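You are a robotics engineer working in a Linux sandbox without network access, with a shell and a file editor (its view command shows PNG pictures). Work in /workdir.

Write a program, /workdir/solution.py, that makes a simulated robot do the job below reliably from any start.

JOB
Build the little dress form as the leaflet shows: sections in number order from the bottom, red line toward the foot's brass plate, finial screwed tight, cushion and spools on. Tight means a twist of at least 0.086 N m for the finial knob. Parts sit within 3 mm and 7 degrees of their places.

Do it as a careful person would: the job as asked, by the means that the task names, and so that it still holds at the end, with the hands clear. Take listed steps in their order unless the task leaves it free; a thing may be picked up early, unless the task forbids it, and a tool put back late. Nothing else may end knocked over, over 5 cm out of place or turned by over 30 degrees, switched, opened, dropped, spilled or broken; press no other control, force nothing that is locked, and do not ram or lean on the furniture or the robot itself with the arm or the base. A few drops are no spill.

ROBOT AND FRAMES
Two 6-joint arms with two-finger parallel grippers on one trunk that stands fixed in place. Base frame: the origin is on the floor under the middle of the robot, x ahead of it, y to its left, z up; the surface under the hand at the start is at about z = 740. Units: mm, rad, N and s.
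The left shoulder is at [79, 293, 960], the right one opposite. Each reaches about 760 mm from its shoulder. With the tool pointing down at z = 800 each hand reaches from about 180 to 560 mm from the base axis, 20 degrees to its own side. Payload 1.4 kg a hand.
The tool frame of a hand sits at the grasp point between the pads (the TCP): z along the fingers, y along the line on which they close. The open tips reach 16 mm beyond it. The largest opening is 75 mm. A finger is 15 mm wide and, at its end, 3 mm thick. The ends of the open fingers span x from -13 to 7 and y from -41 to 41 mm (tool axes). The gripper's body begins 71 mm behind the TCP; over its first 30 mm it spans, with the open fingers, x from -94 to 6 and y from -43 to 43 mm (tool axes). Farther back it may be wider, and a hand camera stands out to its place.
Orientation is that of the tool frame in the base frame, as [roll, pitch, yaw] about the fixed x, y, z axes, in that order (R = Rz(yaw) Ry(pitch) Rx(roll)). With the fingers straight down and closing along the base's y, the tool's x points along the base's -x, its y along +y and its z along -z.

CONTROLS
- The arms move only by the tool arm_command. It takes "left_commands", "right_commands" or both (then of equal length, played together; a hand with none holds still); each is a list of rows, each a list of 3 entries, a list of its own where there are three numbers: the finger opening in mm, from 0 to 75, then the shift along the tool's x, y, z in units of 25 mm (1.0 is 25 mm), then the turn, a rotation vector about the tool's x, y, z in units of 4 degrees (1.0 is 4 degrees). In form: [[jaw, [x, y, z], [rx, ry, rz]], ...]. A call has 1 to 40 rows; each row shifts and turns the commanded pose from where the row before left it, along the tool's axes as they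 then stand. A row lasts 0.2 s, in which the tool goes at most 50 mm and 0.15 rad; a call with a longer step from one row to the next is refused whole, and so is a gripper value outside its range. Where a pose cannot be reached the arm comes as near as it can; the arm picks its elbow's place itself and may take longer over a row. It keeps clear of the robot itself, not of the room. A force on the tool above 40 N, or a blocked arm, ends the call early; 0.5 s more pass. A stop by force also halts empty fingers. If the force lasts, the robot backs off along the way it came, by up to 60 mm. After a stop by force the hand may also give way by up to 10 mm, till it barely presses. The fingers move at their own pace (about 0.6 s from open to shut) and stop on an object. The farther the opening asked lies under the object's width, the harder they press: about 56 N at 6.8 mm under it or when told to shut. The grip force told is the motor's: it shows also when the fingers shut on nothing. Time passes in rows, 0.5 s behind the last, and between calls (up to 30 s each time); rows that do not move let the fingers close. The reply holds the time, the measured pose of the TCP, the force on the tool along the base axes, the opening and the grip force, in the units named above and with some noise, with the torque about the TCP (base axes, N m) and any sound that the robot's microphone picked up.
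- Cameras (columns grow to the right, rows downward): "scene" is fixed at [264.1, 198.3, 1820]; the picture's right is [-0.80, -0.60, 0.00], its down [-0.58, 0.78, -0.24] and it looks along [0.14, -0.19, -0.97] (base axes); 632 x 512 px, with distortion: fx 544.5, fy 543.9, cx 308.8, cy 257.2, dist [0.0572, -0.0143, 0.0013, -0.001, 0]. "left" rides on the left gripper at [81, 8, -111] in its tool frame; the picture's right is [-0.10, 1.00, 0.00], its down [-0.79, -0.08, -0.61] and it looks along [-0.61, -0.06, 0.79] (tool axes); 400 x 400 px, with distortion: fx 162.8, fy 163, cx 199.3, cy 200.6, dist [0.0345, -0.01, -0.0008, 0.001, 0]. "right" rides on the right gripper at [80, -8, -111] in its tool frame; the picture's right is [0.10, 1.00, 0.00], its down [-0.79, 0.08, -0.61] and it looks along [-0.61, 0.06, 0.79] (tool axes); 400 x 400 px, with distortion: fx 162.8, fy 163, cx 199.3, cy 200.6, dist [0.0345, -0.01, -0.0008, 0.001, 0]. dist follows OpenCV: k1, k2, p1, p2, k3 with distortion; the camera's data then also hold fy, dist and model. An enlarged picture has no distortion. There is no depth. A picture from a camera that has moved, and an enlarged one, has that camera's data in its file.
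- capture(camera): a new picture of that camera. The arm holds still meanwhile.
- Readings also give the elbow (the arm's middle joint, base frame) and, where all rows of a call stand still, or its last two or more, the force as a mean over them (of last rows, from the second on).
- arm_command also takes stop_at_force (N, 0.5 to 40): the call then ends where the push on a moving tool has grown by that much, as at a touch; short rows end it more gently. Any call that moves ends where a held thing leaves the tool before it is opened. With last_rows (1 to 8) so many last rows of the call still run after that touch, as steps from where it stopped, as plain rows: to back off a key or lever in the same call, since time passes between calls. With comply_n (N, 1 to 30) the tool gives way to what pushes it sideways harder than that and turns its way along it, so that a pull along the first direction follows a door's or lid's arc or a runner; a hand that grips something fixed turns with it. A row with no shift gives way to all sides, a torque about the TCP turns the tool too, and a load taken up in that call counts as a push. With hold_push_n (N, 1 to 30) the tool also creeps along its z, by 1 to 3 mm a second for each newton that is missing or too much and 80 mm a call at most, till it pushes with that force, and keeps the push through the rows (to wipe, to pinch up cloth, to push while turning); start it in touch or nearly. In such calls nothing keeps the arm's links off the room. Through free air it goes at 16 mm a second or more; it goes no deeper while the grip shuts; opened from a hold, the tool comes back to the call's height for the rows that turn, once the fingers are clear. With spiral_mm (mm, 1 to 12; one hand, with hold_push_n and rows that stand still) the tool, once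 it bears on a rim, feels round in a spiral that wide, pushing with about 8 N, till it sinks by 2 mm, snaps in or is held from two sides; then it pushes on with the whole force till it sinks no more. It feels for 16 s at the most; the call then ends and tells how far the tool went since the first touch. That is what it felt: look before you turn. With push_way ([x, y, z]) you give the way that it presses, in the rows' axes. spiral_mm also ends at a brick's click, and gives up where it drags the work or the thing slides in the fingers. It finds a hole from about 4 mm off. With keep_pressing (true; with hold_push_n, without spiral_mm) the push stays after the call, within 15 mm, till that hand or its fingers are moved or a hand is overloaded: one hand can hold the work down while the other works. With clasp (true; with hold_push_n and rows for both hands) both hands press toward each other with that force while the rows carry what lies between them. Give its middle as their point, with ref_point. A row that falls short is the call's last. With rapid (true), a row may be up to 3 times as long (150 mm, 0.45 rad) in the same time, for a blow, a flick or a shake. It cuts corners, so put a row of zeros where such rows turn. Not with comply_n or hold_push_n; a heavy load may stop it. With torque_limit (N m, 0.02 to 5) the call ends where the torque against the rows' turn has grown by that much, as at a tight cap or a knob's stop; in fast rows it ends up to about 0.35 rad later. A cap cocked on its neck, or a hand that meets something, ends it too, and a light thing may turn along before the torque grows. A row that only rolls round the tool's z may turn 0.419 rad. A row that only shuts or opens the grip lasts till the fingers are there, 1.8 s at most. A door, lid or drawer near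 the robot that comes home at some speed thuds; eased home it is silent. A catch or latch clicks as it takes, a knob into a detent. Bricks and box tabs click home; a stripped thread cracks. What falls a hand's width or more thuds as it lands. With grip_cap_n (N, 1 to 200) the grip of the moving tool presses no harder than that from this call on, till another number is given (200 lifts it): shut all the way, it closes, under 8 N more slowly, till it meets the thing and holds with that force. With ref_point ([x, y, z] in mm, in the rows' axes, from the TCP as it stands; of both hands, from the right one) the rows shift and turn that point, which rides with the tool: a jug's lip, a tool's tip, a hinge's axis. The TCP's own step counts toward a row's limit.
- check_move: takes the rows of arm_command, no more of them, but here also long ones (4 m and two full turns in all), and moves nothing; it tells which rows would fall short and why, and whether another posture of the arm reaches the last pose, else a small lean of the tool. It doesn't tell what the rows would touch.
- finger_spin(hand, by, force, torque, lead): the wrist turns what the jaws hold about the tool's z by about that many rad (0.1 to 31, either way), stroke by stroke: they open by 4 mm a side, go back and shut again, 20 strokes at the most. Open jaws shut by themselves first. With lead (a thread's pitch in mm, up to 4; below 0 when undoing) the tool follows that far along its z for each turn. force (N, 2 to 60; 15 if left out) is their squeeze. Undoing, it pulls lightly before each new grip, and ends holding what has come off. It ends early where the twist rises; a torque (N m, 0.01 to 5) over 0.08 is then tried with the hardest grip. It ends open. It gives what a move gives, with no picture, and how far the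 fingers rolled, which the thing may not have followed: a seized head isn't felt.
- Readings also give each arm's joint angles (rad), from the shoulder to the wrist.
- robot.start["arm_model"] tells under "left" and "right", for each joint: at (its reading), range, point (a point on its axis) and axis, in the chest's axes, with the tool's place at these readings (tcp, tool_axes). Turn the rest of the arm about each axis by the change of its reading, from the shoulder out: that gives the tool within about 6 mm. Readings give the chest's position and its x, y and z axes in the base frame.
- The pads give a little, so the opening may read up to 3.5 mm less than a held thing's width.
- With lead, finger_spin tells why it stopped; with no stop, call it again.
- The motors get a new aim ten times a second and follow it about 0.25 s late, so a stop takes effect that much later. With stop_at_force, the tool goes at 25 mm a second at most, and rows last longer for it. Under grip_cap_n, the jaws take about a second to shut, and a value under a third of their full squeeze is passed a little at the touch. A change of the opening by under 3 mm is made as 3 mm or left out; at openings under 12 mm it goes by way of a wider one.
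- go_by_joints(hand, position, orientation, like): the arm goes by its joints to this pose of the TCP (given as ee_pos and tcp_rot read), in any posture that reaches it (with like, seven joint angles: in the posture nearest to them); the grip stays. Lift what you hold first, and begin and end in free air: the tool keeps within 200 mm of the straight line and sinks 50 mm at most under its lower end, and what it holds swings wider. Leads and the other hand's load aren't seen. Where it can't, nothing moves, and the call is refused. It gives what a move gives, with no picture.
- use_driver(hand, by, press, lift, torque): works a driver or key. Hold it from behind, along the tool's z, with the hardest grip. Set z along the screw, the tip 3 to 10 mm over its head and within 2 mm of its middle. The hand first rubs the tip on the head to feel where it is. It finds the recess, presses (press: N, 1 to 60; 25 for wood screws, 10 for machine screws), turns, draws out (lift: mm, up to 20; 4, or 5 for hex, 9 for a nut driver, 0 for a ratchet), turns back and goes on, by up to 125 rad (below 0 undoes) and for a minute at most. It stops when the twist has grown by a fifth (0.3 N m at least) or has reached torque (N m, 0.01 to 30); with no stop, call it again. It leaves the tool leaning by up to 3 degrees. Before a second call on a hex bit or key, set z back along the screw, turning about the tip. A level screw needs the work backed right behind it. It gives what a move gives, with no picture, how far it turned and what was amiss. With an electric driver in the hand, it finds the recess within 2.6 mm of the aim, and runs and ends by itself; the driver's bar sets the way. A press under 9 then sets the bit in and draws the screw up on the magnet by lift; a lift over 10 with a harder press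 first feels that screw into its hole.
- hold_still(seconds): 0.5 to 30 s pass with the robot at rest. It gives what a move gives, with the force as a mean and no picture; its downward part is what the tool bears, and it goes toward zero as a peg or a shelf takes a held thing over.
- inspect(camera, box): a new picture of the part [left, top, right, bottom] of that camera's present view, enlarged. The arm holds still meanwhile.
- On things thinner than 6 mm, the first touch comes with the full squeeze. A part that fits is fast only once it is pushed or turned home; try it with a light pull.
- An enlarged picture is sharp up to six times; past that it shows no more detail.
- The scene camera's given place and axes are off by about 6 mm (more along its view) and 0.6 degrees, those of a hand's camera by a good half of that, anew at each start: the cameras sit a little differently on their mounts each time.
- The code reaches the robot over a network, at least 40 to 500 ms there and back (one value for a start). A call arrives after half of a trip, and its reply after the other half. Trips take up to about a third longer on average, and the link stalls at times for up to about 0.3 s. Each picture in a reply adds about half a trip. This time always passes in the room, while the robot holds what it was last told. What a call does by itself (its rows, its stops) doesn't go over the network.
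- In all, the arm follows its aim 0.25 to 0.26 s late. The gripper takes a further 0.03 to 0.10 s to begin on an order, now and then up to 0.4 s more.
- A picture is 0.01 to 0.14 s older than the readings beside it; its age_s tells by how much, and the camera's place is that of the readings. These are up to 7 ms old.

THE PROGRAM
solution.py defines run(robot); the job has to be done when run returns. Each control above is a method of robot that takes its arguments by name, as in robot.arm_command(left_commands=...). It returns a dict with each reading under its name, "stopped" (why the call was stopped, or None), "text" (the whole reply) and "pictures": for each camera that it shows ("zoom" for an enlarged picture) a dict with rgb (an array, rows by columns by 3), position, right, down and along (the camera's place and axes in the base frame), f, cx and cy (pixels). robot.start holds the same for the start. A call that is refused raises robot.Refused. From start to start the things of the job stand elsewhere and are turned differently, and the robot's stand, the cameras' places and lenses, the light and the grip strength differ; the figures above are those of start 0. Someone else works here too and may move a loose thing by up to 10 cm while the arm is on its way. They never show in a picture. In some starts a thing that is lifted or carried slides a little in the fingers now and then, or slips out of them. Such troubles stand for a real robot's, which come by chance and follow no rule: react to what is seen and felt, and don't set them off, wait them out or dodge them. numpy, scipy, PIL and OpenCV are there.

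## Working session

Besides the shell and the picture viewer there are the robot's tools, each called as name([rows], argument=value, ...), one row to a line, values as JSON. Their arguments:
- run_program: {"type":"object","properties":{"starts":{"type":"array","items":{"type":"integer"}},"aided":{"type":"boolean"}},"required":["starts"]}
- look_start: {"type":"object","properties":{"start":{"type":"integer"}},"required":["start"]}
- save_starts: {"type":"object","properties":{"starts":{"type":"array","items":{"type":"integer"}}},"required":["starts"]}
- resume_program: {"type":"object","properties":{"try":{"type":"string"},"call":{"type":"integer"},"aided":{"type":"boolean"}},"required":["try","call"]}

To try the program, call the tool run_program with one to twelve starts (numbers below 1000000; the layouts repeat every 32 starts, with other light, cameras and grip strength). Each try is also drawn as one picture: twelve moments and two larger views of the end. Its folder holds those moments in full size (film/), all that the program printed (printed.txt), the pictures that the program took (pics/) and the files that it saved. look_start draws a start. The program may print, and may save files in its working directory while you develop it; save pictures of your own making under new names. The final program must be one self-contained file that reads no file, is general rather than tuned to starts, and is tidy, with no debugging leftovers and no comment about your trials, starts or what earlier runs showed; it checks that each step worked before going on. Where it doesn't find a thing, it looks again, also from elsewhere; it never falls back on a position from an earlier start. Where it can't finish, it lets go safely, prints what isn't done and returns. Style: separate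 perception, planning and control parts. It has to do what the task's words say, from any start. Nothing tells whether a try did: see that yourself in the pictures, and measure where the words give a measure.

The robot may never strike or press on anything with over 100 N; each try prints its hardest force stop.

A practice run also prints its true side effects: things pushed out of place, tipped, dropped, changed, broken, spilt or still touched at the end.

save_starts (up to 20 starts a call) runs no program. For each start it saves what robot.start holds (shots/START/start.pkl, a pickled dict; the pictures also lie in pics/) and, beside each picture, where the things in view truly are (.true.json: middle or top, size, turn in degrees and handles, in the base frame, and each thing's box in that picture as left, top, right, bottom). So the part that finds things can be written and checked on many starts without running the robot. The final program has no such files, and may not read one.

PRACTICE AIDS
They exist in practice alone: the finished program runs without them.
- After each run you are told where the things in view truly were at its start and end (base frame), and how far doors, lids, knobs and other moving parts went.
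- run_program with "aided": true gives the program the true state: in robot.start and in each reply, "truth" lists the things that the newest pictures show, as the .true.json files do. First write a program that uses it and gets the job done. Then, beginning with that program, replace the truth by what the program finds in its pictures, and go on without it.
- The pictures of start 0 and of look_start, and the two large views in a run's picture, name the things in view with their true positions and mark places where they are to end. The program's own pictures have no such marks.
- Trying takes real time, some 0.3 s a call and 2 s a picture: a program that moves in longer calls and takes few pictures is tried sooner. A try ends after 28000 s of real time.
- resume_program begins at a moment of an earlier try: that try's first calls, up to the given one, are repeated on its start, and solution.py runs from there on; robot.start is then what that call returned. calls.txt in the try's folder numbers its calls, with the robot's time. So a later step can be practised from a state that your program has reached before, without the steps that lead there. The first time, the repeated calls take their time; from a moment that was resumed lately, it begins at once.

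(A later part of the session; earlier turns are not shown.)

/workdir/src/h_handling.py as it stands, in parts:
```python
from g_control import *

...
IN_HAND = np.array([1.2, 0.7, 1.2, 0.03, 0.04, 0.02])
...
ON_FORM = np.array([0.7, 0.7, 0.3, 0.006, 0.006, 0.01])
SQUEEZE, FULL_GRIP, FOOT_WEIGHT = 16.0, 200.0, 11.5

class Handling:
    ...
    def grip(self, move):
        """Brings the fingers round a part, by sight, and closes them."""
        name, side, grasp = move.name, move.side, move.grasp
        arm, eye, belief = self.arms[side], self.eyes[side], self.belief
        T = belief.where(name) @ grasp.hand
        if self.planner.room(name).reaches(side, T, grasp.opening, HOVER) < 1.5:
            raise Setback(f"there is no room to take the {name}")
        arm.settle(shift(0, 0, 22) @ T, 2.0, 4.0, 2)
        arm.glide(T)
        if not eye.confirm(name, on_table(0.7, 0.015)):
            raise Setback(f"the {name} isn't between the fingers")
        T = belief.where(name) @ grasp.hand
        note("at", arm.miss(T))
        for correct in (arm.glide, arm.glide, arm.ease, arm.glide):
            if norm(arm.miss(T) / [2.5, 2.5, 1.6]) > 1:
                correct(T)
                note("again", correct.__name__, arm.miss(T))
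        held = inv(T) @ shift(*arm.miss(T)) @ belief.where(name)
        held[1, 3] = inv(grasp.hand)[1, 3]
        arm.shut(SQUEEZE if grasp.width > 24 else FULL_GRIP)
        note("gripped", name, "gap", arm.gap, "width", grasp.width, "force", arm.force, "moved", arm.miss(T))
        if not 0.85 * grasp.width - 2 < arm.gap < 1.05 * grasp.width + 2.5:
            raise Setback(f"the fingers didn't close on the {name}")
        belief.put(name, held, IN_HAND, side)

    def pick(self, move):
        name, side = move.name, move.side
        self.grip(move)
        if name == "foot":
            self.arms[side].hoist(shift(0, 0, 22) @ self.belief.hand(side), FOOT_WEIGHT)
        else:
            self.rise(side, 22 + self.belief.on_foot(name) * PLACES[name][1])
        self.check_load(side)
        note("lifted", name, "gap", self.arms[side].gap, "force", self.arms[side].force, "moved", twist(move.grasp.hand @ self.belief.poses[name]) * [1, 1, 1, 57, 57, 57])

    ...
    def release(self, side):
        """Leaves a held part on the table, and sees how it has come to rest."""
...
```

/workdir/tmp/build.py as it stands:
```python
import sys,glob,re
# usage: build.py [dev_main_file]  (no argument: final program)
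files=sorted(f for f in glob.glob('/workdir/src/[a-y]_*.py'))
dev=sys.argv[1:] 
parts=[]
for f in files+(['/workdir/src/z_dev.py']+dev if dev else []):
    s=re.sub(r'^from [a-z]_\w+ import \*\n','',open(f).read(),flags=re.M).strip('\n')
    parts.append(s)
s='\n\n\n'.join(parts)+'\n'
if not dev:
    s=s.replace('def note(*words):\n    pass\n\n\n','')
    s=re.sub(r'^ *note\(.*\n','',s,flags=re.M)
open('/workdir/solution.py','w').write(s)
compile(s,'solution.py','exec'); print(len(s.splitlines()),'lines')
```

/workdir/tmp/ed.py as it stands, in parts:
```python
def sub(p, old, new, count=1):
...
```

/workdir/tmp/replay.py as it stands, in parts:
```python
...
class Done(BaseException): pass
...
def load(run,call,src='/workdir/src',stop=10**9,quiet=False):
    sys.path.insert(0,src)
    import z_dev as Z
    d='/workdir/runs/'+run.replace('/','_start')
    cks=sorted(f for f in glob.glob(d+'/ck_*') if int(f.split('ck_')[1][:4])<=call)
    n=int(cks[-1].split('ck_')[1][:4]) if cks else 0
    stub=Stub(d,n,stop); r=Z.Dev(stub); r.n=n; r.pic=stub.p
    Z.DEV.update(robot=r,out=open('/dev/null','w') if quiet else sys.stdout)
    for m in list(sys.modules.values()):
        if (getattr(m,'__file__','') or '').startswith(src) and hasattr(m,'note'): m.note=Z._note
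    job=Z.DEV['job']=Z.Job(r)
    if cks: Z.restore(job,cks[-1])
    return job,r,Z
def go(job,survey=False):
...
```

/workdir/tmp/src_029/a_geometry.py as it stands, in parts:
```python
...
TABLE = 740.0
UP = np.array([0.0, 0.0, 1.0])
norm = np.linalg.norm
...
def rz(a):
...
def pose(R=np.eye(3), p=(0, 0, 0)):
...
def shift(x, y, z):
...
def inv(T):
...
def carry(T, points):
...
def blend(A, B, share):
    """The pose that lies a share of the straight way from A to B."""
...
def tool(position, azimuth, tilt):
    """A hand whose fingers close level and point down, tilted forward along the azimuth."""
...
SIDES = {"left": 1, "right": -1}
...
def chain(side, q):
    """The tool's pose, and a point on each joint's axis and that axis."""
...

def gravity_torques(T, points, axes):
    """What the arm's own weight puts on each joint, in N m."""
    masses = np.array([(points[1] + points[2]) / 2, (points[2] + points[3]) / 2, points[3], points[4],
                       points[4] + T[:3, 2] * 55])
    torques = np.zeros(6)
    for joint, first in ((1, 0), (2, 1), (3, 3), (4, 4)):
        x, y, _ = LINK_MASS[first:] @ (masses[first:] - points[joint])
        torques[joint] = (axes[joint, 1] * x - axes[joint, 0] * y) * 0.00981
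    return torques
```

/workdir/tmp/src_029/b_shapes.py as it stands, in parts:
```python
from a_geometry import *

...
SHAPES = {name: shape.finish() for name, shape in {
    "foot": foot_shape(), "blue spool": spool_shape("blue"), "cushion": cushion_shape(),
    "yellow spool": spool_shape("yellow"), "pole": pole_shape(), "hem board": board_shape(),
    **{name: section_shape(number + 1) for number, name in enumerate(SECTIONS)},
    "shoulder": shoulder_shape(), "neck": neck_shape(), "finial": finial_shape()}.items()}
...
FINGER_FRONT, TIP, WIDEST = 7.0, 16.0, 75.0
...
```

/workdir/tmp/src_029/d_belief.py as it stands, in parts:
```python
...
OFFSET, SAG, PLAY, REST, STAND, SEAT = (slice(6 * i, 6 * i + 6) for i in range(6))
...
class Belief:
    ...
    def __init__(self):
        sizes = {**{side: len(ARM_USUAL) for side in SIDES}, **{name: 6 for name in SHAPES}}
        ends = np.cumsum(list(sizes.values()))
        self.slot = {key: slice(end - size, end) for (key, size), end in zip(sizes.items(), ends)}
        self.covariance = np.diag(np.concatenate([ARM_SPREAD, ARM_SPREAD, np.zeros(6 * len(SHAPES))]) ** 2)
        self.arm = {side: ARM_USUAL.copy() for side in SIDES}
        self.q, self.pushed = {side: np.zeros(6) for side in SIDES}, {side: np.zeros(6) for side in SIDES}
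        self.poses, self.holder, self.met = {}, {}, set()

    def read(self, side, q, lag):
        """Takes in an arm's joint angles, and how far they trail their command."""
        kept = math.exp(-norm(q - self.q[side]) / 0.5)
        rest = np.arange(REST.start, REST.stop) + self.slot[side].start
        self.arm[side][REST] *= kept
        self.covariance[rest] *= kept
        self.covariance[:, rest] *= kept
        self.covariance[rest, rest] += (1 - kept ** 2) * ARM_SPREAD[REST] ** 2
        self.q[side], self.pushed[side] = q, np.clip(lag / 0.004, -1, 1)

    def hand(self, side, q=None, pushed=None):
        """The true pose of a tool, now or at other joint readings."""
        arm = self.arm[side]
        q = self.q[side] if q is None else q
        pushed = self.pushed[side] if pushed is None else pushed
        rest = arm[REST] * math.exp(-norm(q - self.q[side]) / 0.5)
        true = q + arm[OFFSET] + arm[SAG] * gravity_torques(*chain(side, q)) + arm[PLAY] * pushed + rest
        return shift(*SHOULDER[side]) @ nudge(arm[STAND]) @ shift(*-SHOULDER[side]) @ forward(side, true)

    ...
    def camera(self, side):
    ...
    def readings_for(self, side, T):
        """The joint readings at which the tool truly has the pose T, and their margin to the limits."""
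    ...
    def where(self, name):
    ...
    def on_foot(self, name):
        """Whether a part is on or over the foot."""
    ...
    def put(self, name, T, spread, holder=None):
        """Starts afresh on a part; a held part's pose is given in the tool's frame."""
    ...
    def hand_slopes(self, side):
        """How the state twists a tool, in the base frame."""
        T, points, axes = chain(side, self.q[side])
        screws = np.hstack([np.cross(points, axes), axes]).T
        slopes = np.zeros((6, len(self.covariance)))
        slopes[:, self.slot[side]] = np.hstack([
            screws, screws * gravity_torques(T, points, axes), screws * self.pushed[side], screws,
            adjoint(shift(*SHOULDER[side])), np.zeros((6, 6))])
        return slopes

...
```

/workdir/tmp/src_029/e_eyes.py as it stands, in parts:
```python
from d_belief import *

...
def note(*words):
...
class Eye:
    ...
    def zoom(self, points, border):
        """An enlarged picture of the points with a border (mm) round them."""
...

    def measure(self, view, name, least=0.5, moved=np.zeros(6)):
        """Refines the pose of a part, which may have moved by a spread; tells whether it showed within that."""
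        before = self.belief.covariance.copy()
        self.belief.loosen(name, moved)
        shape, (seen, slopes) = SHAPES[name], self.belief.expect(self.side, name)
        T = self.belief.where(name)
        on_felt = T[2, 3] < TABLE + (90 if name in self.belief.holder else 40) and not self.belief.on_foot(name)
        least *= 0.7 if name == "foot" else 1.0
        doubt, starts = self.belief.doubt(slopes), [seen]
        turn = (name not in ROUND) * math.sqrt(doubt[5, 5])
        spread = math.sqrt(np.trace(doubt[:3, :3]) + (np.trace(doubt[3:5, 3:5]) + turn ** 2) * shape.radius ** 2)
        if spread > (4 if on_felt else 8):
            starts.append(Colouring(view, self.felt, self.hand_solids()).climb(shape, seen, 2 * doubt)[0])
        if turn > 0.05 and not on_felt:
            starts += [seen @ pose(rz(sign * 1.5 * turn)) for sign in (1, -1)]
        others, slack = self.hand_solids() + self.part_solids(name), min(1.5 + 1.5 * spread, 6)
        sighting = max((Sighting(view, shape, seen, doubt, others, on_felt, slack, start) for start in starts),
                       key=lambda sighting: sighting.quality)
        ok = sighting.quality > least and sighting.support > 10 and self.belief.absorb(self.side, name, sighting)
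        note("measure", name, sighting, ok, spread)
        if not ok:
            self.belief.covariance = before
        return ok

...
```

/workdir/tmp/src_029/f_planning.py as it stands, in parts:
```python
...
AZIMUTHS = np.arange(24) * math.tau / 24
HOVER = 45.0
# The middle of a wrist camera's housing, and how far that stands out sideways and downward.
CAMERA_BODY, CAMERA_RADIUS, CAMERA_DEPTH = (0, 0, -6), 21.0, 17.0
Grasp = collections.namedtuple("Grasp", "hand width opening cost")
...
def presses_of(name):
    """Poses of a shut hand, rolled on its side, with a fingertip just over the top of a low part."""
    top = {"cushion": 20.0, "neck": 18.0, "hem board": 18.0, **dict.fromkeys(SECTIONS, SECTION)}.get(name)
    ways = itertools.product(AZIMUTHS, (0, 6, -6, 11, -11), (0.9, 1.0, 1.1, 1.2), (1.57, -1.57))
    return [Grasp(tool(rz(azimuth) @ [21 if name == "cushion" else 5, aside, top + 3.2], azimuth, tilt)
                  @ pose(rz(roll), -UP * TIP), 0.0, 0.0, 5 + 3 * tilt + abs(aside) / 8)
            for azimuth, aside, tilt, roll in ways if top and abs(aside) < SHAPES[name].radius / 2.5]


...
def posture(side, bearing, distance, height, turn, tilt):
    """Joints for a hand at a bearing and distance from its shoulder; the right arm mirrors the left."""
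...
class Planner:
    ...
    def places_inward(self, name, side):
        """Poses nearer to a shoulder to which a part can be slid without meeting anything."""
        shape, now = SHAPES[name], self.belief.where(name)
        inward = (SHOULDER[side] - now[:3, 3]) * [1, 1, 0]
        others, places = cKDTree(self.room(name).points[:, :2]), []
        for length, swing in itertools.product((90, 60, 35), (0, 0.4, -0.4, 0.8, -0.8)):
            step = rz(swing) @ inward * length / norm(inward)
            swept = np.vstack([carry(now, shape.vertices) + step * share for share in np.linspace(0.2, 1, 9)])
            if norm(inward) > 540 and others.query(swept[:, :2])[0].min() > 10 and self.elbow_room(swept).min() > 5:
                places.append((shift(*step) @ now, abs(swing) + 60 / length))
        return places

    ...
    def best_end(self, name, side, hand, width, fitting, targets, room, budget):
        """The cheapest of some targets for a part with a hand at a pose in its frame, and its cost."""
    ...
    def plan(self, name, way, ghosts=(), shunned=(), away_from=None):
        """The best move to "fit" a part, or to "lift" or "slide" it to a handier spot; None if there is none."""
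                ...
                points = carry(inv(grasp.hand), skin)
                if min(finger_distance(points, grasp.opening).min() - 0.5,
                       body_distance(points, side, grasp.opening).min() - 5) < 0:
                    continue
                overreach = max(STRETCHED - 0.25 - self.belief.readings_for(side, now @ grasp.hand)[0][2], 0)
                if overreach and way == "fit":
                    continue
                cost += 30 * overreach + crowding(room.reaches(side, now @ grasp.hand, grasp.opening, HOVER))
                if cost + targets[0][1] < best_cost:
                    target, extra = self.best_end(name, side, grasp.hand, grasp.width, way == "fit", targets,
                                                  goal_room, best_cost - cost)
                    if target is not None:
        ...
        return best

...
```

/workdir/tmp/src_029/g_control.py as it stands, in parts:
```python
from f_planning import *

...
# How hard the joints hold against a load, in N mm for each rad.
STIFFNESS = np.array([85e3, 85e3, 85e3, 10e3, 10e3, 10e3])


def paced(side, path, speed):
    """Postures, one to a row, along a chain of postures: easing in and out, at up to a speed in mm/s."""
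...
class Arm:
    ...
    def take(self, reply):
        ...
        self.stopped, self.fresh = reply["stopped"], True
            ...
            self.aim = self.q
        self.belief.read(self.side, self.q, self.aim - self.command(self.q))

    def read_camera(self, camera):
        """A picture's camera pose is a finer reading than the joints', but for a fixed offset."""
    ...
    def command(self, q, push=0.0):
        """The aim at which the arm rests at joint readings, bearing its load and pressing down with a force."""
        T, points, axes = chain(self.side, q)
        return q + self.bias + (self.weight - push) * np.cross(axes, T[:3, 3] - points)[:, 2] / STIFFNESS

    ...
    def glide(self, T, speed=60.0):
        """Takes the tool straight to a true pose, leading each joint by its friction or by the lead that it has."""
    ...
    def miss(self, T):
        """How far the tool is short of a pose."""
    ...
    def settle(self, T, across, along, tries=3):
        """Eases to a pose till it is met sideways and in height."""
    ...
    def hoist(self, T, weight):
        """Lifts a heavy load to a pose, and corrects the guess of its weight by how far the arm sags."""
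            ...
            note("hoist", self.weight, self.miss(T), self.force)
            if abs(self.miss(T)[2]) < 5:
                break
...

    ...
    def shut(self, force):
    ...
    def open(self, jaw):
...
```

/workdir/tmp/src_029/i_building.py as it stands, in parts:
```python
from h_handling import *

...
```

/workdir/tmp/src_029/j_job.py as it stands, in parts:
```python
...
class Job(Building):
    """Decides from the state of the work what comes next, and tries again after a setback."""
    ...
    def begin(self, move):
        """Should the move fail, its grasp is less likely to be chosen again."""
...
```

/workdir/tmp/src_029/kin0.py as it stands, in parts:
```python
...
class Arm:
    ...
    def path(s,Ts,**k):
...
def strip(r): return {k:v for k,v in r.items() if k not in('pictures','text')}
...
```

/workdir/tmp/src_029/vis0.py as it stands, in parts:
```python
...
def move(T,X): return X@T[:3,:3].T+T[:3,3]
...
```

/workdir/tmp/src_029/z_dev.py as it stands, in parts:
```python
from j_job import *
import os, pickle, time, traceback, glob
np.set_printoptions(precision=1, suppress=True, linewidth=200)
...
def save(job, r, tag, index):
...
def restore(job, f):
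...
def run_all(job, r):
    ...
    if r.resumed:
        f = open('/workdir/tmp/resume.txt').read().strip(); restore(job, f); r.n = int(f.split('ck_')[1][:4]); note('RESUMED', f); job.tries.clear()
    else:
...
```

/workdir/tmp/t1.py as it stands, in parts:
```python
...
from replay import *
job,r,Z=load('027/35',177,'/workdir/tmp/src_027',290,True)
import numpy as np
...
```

```bash
cd /workdir; cat > tmp/e30.py <<'E'
import sys; sys.path.insert(0,'/workdir/tmp')
from ed import sub
sub('a_geometry','''def gravity_torques(T, points, axes):
    """What the arm's own weight puts on each joint, in N m."""''','''def gravity_torques(T, points, axes, load):
    """What the arm's own weight and a load at the tool put on each joint, in N m."""''')
sub('a_geometry','''    torques = np.zeros(6)
    for joint''','''    torques = -0.001 * load * np.cross(axes, T[:3, 3] - points)[:, 2]
    for joint''')
sub('a_geometry',"torques[joint] = (axes","torques[joint] += (axes")
sub('d_belief','''        self.poses, self.holder, self.met = {}, {}, set()

    def read(self, side, q, lag):
        """Takes in an arm's joint angles, and how far they trail their command."""''','''        self.borne, self.poses, self.holder, self.met = dict.fromkeys(SIDES, 0.0), {}, {}, set()

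    def read(self, side, q, lag, borne):
        """Takes in an arm's joint angles, how far they trail their command, and the weight that it bears."""''')
sub('d_belief',"self.q[side], self.pushed[side] = q, np.clip(lag / 0.004, -1, 1)","self.q[side], self.pushed[side], self.borne[side] = q, np.clip(lag / 0.004, -1, 1), borne")
sub('d_belief',"        true = q + arm[OFFSET] + arm[SAG] * gravity_torques(*chain(side, q)) + arm[PLAY] * pushed + rest","        torques = gravity_torques(*chain(side, q), self.borne[side])\n        true = q + arm[OFFSET] + arm[SAG] * torques + arm[PLAY] * pushed + rest")
sub('d_belief',"screws, screws * gravity_torques(T, points, axes), screws * self.pushed[side], screws,","screws, screws * gravity_torques(T, points, axes, self.borne[side]), screws * self.pushed[side], screws,")
sub('g_control',"self.aim - self.command(self.q))\n\n    def read_camera","self.aim - self.command(self.q), self.weight)\n\n    def read_camera")
sub('g_control',"self.aim - self.command(self.q))\n\n    def command","self.aim - self.command(self.q), self.weight)\n\n    def command")
sub('g_control','''        return q + self.bias + (self.weight - push) * np.cross(axes, T[:3, 3] - points)[:, 2] / STIFFNESS''','''        levers = np.cross(axes, T[:3, 3] - points)
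        give = (self.weight - push) * levers[:, 2] / STIFFNESS
        return q + self.bias + give * MOST_LAG / max(norm(give @ levers), MOST_LAG)''')
sub('g_control','''10e3, 10e3, 10e3])
''','''10e3, 10e3, 10e3])
# An arm that trails its command by much more than this counts as blocked.
MOST_LAG = 80.0
''')
sub('g_control',"            if abs(self.miss(T)[2]) < 5:","            if abs(self.miss(T)[2]) < 9:")
sub('h_handling',"hoist(shift(0, 0, 22) @","hoist(shift(0, 0, 27) @")
sub('h_handling',"        arm.shut(SQUEEZE if grasp.width > 24 else FULL_GRIP)","        arm.shut(SOFT_SQUEEZE if name == \"cushion\" else SQUEEZE if grasp.width > 24 else FULL_GRIP)")
sub('h_handling',"SQUEEZE, FULL_GRIP, FOOT_WEIGHT = 16.0, 200.0, 11.5","# Grips: one that leaves the cushion round, one that doesn't roll a part with slanting sides, and the hardest.\nSOFT_SQUEEZE, SQUEEZE, FULL_GRIP = 6.0, 16.0, 200.0\nFOOT_WEIGHT = 11.5")
sub('e_eyes','''        T = self.belief.where(name)
        on_felt = T[2, 3] < TABLE + (90 if name in self.belief.holder else 40) and not self.belief.on_foot(name)
''','''        on_felt = self.before_felt(name)
''')
sub('e_eyes','''    def measure(self, view''','''    def before_felt(self, name):
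        """Whether the camera has the felt close behind a part."""
        middle = carry(self.belief.where(name), SHAPES[name].middle)
        ray = middle - self.belief.camera(self.side)[:3, 3]
        return (middle[2] - TABLE) * norm(ray) < -130 * ray[2] and not self.belief.on_foot(name)

    def measure(self, view''')
sub('f_planning','''    ways = itertools.product(AZIMUTHS, (0, 6, -6, 11, -11), (0.9, 1.0, 1.1, 1.2), (1.57, -1.57))
    return [Grasp(tool(rz(azimuth) @ [21 if name == "cushion" else 5, aside, top + 3.2], azimuth, tilt)
                  @ pose(rz(roll), -UP * TIP), 0.0, 0.0, 5 + 3 * tilt + abs(aside) / 8)
            for azimuth, aside, tilt, roll in ways if top and abs(aside) < SHAPES[name].radius / 2.5]
''','''    depths = [21] if name == "cushion" else [5, 10]
    ways = itertools.product(AZIMUTHS, depths, (0, 6, -6, 11, -11), (0.9, 1.0, 1.1, 1.2), (1.57, -1.57))
    return [Grasp(tool(rz(azimuth) @ [depth, aside, top + 3.2], azimuth, tilt) @ pose(rz(roll), -UP * TIP),
                  0.0, 0.0, 5 + 3 * tilt + abs(aside) / 8)
            for azimuth, depth, aside, tilt, roll in ways if top and abs(aside) < SHAPES[name].radius / 2.5]


def stays_flat(name, hand, step):
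    """Whether a part that a fingertip draws by a step, in the part's frame, slides rather than tips over."""
    vertices, tip = SHAPES[name].vertices, carry(hand, UP * TIP)
    sole = cv2.convexHull(vertices[vertices[:, 2] < 0.5, :2].astype(np.float32))
    return cv2.pointPolygonTest(sole, (tip + FELT_FRICTION * tip[2] * step / norm(step))[:2].tolist(), False) > 0
''')
sub('f_planning',"HOVER = 45.0\n","HOVER, FELT_FRICTION = 45.0, 1.25\n")
sub('f_planning',"(0, 0.4, -0.4, 0.8, -0.8)):","(0, 0.35, -0.35, 0.7, -0.7, 1.0, -1.0)):")
sub('f_planning','''                if cost + targets[0][1] < best_cost:
                    target, extra = self.best_end(name, side, grasp.hand, grasp.width, way == "fit", targets,
                                                  goal_room, best_cost - cost)''','''                ends = [end for end in targets
                        if way != "slide" or stays_flat(name, grasp.hand, (inv(now) @ end[0])[:3, 3])]
                if ends and cost + ends[0][1] < best_cost:
                    target, extra = self.best_end(name, side, grasp.hand, grasp.width, way == "fit", ends,
                                                  goal_room, best_cost - cost)''')
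E
cat tmp/ed.py; python3 tmp/e30.py; python3 - <<'E'
import sys; sys.path.insert(0,'/workdir/tmp')
from replay import *
import time
np.set_printoptions(precision=2,suppress=True,linewidth=200)
job,r,Z=load('029/35',273,'/workdir/src',286,True)
from z_dev import *
q=posture('left',0,450,800,0,0.4); print(gravity_torques(*chain('left',q),0), gravity_torques(*chain('left',q),10))
for way in ('lift','slide'):
    t=time.time(); move=job.plan('section 5',way); now=job.belief.where('section 5')
    if move:
        H=move.grasp.hand; print(way,move.cost,'%.1f s'%(time.time()-t),'tip',carry(H,[0,0,16]),'z',H[:3,2],'pull',(inv(now)@move.target)[:3,3], 'q',job.belief.readings_for(move.side,now@H))
E
```

```text
def sub(p, old, new, count=1):
    p='/workdir/src/'+p+('' if p.endswith('.py') else '.py'); s=open(p).read()
    assert s.count(old)>=1, ('not found', p, old)
    assert count!=1 or s.count(old)==1, ('ambiguous', p, old, s.count(old))
    open(p,'w').write(s.replace(old,new))
[-0.  10.6  5.2  0.6  0.  -0. ] [-0.  14.9  7.9  1.1  0.  -0. ]
lift 17.910274485518837 0.1 s tip [-13.7  -4.   28.2] z [ 0.4 -0.7 -0.5] pull [-76.9 192.2   0.1] q (array([-0.3,  1.5, -1.1, -1.4,  0.1,  0.1]), np.float64(0.09570908915638077))
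slide 14.069084864924388 0.6 s tip [11.7  0.2 24.2] z [ 0.8 -0.4 -0.5] pull [-48.6  35.2   0. ] q (array([-0.3,  1.5, -0.8, -1.7, -0.4, -1.8]), np.float64(0.29506452597497557))
```

```bash
cd /workdir; ls runs/029_start35/ck_* | head; cat > tmp/main_until.py <<'E'
def dev_main(job, r):
    stop = open('/workdir/tmp/until.txt').read().strip()
    old = Job.next_step
    def until(self):
        step = old(self)
        return None if step and (step[0].__name__ + ' ' + step[1]).startswith(stop) else step
    Job.next_step = until
    run_all(job, r)
E
echo "add" > tmp/until.txt; ls runs/029_start35/ck_*make_handy* > tmp/resume.txt; cat tmp/resume.txt; sed -i 's#^#/workdir/#' tmp/resume.txt; python3 tmp/build.py tmp/main_until.py; ls runs/029_start65/ck_*cushion*
```

```text
runs/029_start35/ck_0118_stage_section2.pkl
runs/029_start35/ck_0138_stage_section3.pkl
runs/029_start35/ck_0160_place_foot_foot.pkl
runs/029_start35/ck_0184_make_handy_section7.pkl
runs/029_start35/ck_0290_find_section5.pkl
runs/029_start35/ck_0294_stage_section5.pkl
runs/029_start35/ck_0296_stage_section5.pkl
runs/029_start35/ck_0298_stage_section5.pkl
runs/029_start35/ck_0300_stage_section5.pkl
runs/029_start35/ck_0302_stage_section5.pkl
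runs/029_start35/ck_0184_make_handy_section7.pkl
2490 lines
runs/029_start65/ck_0248_add_cushion.pkl
runs/029_start65/ck_0311_add_cushion.pkl
```

```bash
cd /workdir; cat > tmp/mkck.py <<'E'
# mkck.py RUN/START CALL [src] : makes (or finds) a checkpoint at a step boundary and points resume_<start>.txt at it
import sys; sys.path.insert(0,'/workdir/tmp')
from replay import *
run,call=sys.argv[1],int(sys.argv[2]); d='/workdir/runs/'+run.replace('/','_start')
if not glob.glob(d+'/ck_%04d*'%call):
    job,r,Z=load(run,call,sys.argv[3] if len(sys.argv)>3 else '/workdir/tmp/src_'+run[:3],10**9,True)
    old=Z.Job.next_step
    def ns(self):
        if r.n>=call:
            assert r.n==call,r.n
            os.chdir(d); Z.save(job,r,'made',0); raise Done('saved')
        return old(self)
    Z.Job.next_step=ns; go(job)
f=glob.glob(d+'/ck_%04d*'%call)[0]; open('/workdir/tmp/resume_%s.txt'%run.split('/')[1],'w').write(f); print(f)
E
sed -i "s#open('/workdir/tmp/resume.txt')#open('/workdir/tmp/resume_%s.txt' % re.search(r'start(\\\\d+)', os.getcwd()).group(1))#; s/^import os, pickle, time, traceback, glob/import os, pickle, time, traceback, glob, re/" src/z_dev.py; grep -n "resume_" src/z_dev.py | cut -c1-200; python3 tmp/mkck.py 029/35 273; python3 tmp/mkck.py 029/65 248;  python3 tmp/build.py tmp/main_until.py; ls -d runs/*resum* runs/023* 2>/dev/null | head
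```

```text
118:        f = open('/workdir/tmp/resume_%s.txt' % re.search(r'start(\d+)', os.getcwd()).group(1)).read().strip(); restore(job, f); r.n = int(f.split('ck_')[1][:4]); note('RESUMED', f); job.tries.cle
DONE saved
/workdir/runs/029_start35/ck_0273_made.pkl
/workdir/runs/029_start65/ck_0248_add_cushion.pkl
2490 lines
runs/023_start0
```

resume_program(try="029_start35", call=273, aided=true)

```text
start 35: the program ran to its end; ended at 464 s after 38 calls; force stops 0; side effects: none; picture: runs/030_start35/film.png
truly, at the start (base frame, mm): iron foot middle [473.0, -121.0, 763.0], turned -87.0 degrees; pin cushion ring middle [590.0, -11.0, 750.0], turned -105.0 degrees; turned pole middle [739.0, 58.0, 786.0], turned -126.0 degrees; hem board middle [403.0, -332.0, 753.0], turned 91.0 degrees; hem section middle [366.0, -479.0, 754.0], turned -23.0 degrees; hip section middle [311.0, 114.0, 754.0], turned -38.0 degrees; seat section middle [334.0, -80.0, 755.0], turned 131.0 degrees; belly section middle [710.0, 131.0, 754.0], turned -136.0 degrees; waist section middle [750.0, -506.0, 754.0], turned 40.0 degrees; rib section middle [477.0, 243.0, 754.0], turned -160.0 degrees; bust section middle [321.0, -269.0, 754.0], turned 82.0 degrees; shoulder section middle [473.0, 70.0, 763.0], turned -38.0 degrees; neck piece middle [591.0, -153.0, 749.0], turned -49.0 degrees; short thread spool middle [475.0, -415.0, 756.0], turned -46.0 degrees; short thread spool middle [524.0, -502.0, 756.0], turned -40.0 degrees; finial knob middle [603.0, -307.0, 754.0], turned -12.0 degrees
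truly, at the end (base frame, mm): iron foot middle [350.0, -3.0, 763.0], turned -91.0 degrees; pin cushion ring middle [590.0, -11.0, 750.0], turned -105.0 degrees; turned pole middle [411.0, 295.0, 786.0], turned -43.0 degrees; hem board middle [403.0, -332.0, 753.0], turned 91.0 degrees; hem section middle [364.0, -483.0, 755.0], turned 70.0 degrees; hip section middle [334.0, 259.0, 754.0], turned -29.0 degrees; seat section middle [509.0, -287.0, 755.0], turned -178.0 degrees; belly section middle [572.0, 233.0, 755.0], turned -68.0 degrees; waist section middle [721.0, -479.0, 763.0], turned 59.0 degrees; rib section middle [468.0, 237.0, 755.0], turned -109.0 degrees; bust section middle [321.0, -269.0, 754.0], turned 82.0 degrees; shoulder section middle [473.0, 70.0, 763.0], turned -38.0 degrees; neck piece middle [591.0, -153.0, 749.0], turned -49.0 degrees; short thread spool middle [475.0, -415.0, 756.0], turned -46.0 degrees; short thread spool middle [524.0, -502.0, 756.0], turned -40.0 degrees; finial knob middle [603.0, -307.0, 754.0], turned -12.0 degrees
Setback: no hand can take the section 5
Setback: no hand can take the section 5
Setback: no hand can take the section 5
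Setback: no hand can take the section 5
Setback: no hand can take the section 5
Setback: no hand can take the section 5
Setback: no hand can take the section 5
Setback: no hand can take the section 5
Not finished: not on the form: blue spool, cushion, yellow spool, pole, hem board, section 1, section 2, section 3, section 4, section 5, section 6, section 7, shoulder, neck, finial.
```

```bash
cd /workdir; cat > tmp/main_sl.py <<'E'
def truth_of(r, key='waist'):
    return [(t['centre'], t['yaw'], t['tilt']) for t in r.truth.values() if key in t['name']]
def dev_main(job, r):
    f = open('/workdir/tmp/resume_35.txt').read().strip(); restore(job, f); r.n = 273
    name = 'section 5'; move = job.plan(name, 'slide'); job.begin(move); side, grasp = move.side, move.grasp
    arm, eye, belief = job.arms[side], job.eyes[side], job.belief; now = belief.where(name); T = now @ grasp.hand
    def tell(tag):
        eye.zoom(carry(now, SHAPES[name].vertices), 25)
        note(tag, 'tip', carry(inv(now) @ belief.hand(side), UP * TIP), truth_of(r), arm.force)
    arm.settle(shift(0, 0, 14) @ T, 2.0, 3.0); tell('over')
    arm.glide(T, 25); tell('at')
    belief.put(name, inv(grasp.hand), IN_HAND, side)
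    arm.weight = -2.5
    arm.glide(T, 25); tell('pressed')
    for k in range(1, 9):
        arm.glide(blend(now, move.target, k / 14) @ grasp.hand, 35); tell('step')
    job.release(side)
E
python3 tmp/build.py tmp/main_sl.py
```

```text
2499 lines
```

resume_program(try="029_start35", call=273, aided=true)

```text
start 35: the program ran to its end; ended at 461 s after 42 calls; force stops 0; side effects: none; picture: runs/031_start35/film.png
truly, at the start (base frame, mm): iron foot middle [473.0, -121.0, 763.0], turned -87.0 degrees; pin cushion ring middle [590.0, -11.0, 750.0], turned -105.0 degrees; turned pole middle [739.0, 58.0, 786.0], turned -126.0 degrees; hem board middle [403.0, -332.0, 753.0], turned 91.0 degrees; hem section middle [366.0, -479.0, 754.0], turned -23.0 degrees; hip section middle [311.0, 114.0, 754.0], turned -38.0 degrees; seat section middle [334.0, -80.0, 755.0], turned 131.0 degrees; belly section middle [710.0, 131.0, 754.0], turned -136.0 degrees; waist section middle [750.0, -506.0, 754.0], turned 40.0 degrees; rib section middle [477.0, 243.0, 754.0], turned -160.0 degrees; bust section middle [321.0, -269.0, 754.0], turned 82.0 degrees; shoulder section middle [473.0, 70.0, 763.0], turned -38.0 degrees; neck piece middle [591.0, -153.0, 749.0], turned -49.0 degrees; short thread spool middle [475.0, -415.0, 756.0], turned -46.0 degrees; short thread spool middle [524.0, -502.0, 756.0], turned -40.0 degrees; finial knob middle [603.0, -307.0, 754.0], turned -12.0 degrees
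truly, at the end (base frame, mm): iron foot middle [350.0, -3.0, 763.0], turned -91.0 degrees; pin cushion ring middle [590.0, -11.0, 750.0], turned -105.0 degrees; turned pole middle [411.0, 295.0, 786.0], turned -43.0 degrees; hem board middle [403.0, -332.0, 753.0], turned 91.0 degrees; hem section middle [364.0, -483.0, 755.0], turned 70.0 degrees; hip section middle [334.0, 259.0, 754.0], turned -29.0 degrees; seat section middle [509.0, -287.0, 755.0], turned -178.0 degrees; belly section middle [572.0, 233.0, 755.0], turned -68.0 degrees; waist section middle [746.0, -505.0, 755.0], turned 40.0 degrees; rib section middle [468.0, 237.0, 755.0], turned -109.0 degrees; bust section middle [321.0, -269.0, 754.0], turned 82.0 degrees; shoulder section middle [473.0, 70.0, 763.0], turned -38.0 degrees; neck piece middle [591.0, -153.0, 749.0], turned -49.0 degrees; short thread spool middle [524.0, -502.0, 756.0], turned -40.0 degrees; finial knob middle [603.0, -307.0, 754.0], turned -12.0 degrees; short diamond point middle [398.0, 460.0, 788.0], turned -90.0 degrees
```

```bash
cd /workdir; grep -v measure runs/031_start35/log.txt | cut -c1-150; python3 tmp/last.py 031/35:3:8
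```

```text
[c273 p0 t407] plan section 5 slide right 14.08 1.10 0.00 
[c281 p2 t425] settle [-0.5 -2.5  0.1] 
[c282 p2 t429] settle [-0.1 -3.3  2.6] 
[c283 p2 t433] settle [1.9 2.3 2.2] 
[c285 p3 t434] over tip [ 9.2 -0.  36.1] [([750.0, -506.0, 754.0], 40.0, 0)] [0.5 0.1 0. ] 
[c289 p4 t438] at tip [11.6 -1.6 30.6] [([750.0, -506.0, 754.0], 40.0, 0)] [-2.5  1.2  1.8] 
[c292 p5 t442] pressed tip [10.4 -0.2 23.1] [([750.0, -506.0, 754.0], 40.0, 0)] [-2.4  0.9  3.3] 
[c295 p6 t445] step tip [ 8.7  1.1 23.4] [([750.0, -506.0, 755.0], 40.0, 0)] [ 2.3 -0.9  0.3] 
[c298 p7 t448] step tip [ 6.7  7.  23.5] [([749.0, -505.0, 755.0], 40.0, 0)] [ 4.  -1.1 -1.4] 
[c301 p8 t450] step tip [ 2.4  9.9 23.5] [([749.0, -505.0, 755.0], 40.0, 0)] [ 2.2 -0.1 -1.1] 
[c304 p9 t452] step tip [-1.4 12.1 23.2] [([748.0, -505.0, 755.0], 40.0, 0)] [ 3.  -0.8 -0.1] 
[c306 p10 t454] step tip [-6.  14.8 23.5] [([747.0, -505.0, 755.0], 40.0, 0)] [ 2.  -1.4  0. ] 
[c308 p11 t455] step tip [-9.2 17.4 23.3] [([747.0, -505.0, 755.0], 40.0, 0)] [ 1.2 -0.1  0.2] 
[c310 p12 t457] step tip [-12.7  20.3  23.6] [([746.0, -505.0, 755.0], 40.0, 1)] [ 4.3 -1.  -1.3] 
[c312 p13 t458] step tip [-15.9  22.2  23.6] [([746.0, -505.0, 755.0], 40.0, 1)] [ 3.1 -1.1  0.6] 
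[c315 p14 t461] cpu 1.08 
```

View /workdir/tmp/o.png

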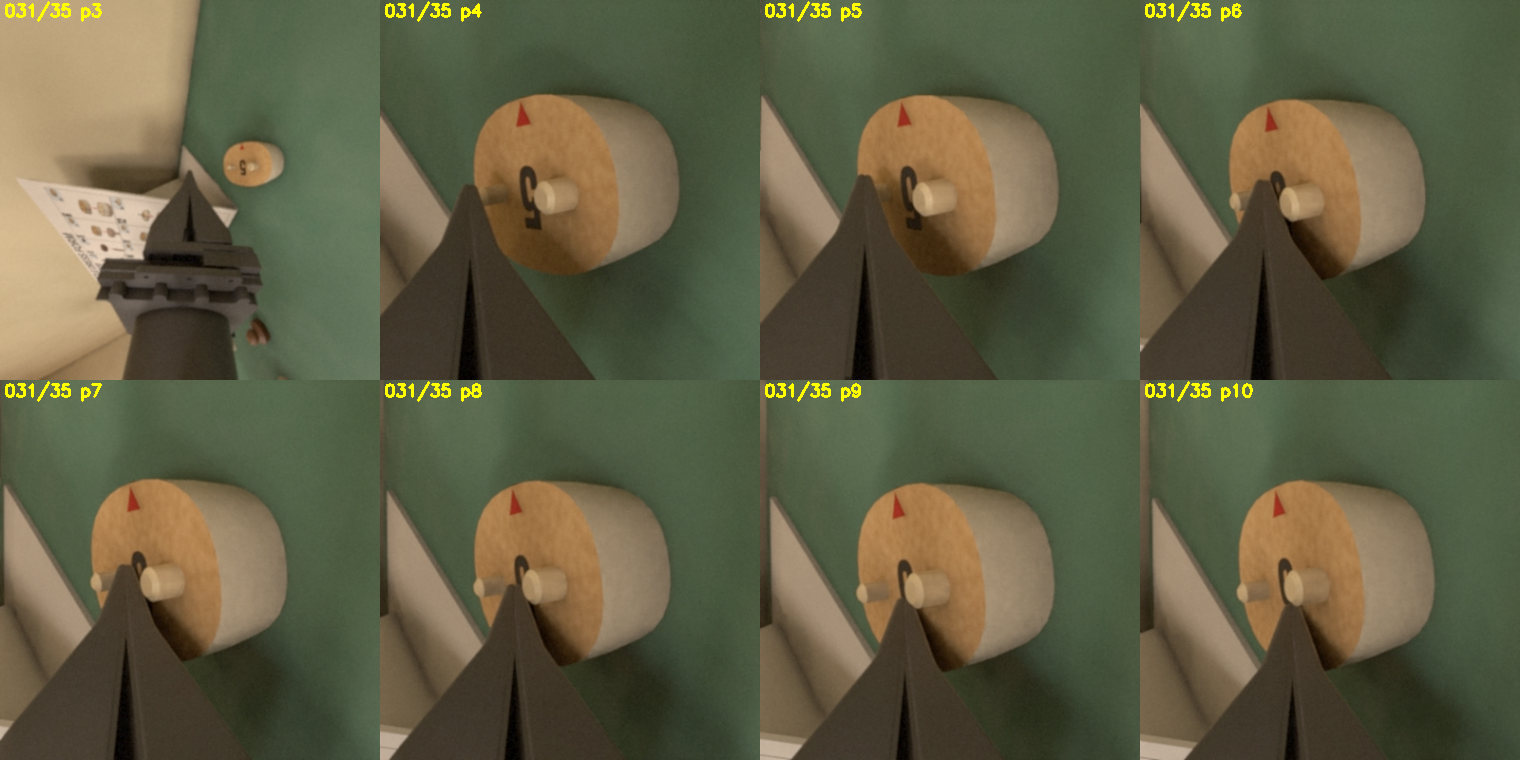

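```bash
cd /workdir && wc -l src/* && ls runs | tail -20
```

```text
   166 src/a_geometry.py
   249 src/b_shapes.py
   246 src/c_vision.py
   167 src/d_belief.py
   269 src/e_eyes.py
   422 src/f_planning.py
   193 src/g_control.py
   255 src/h_handling.py
   248 src/i_building.py
   141 src/j_job.py
    71 src/kin0.py
    64 src/models0.py
   112 src/vis0.py
   123 src/z_dev.py
  2726 total
028_start0
028_start1
028_start2
028_start3
028_start4
028_start5
029_start35
029_start44
029_start45
029_start46
029_start65
029_start66
029_start69
029_start70
029_start73
029_start74
029_start75
029_start79
030_start35
031_start35
```

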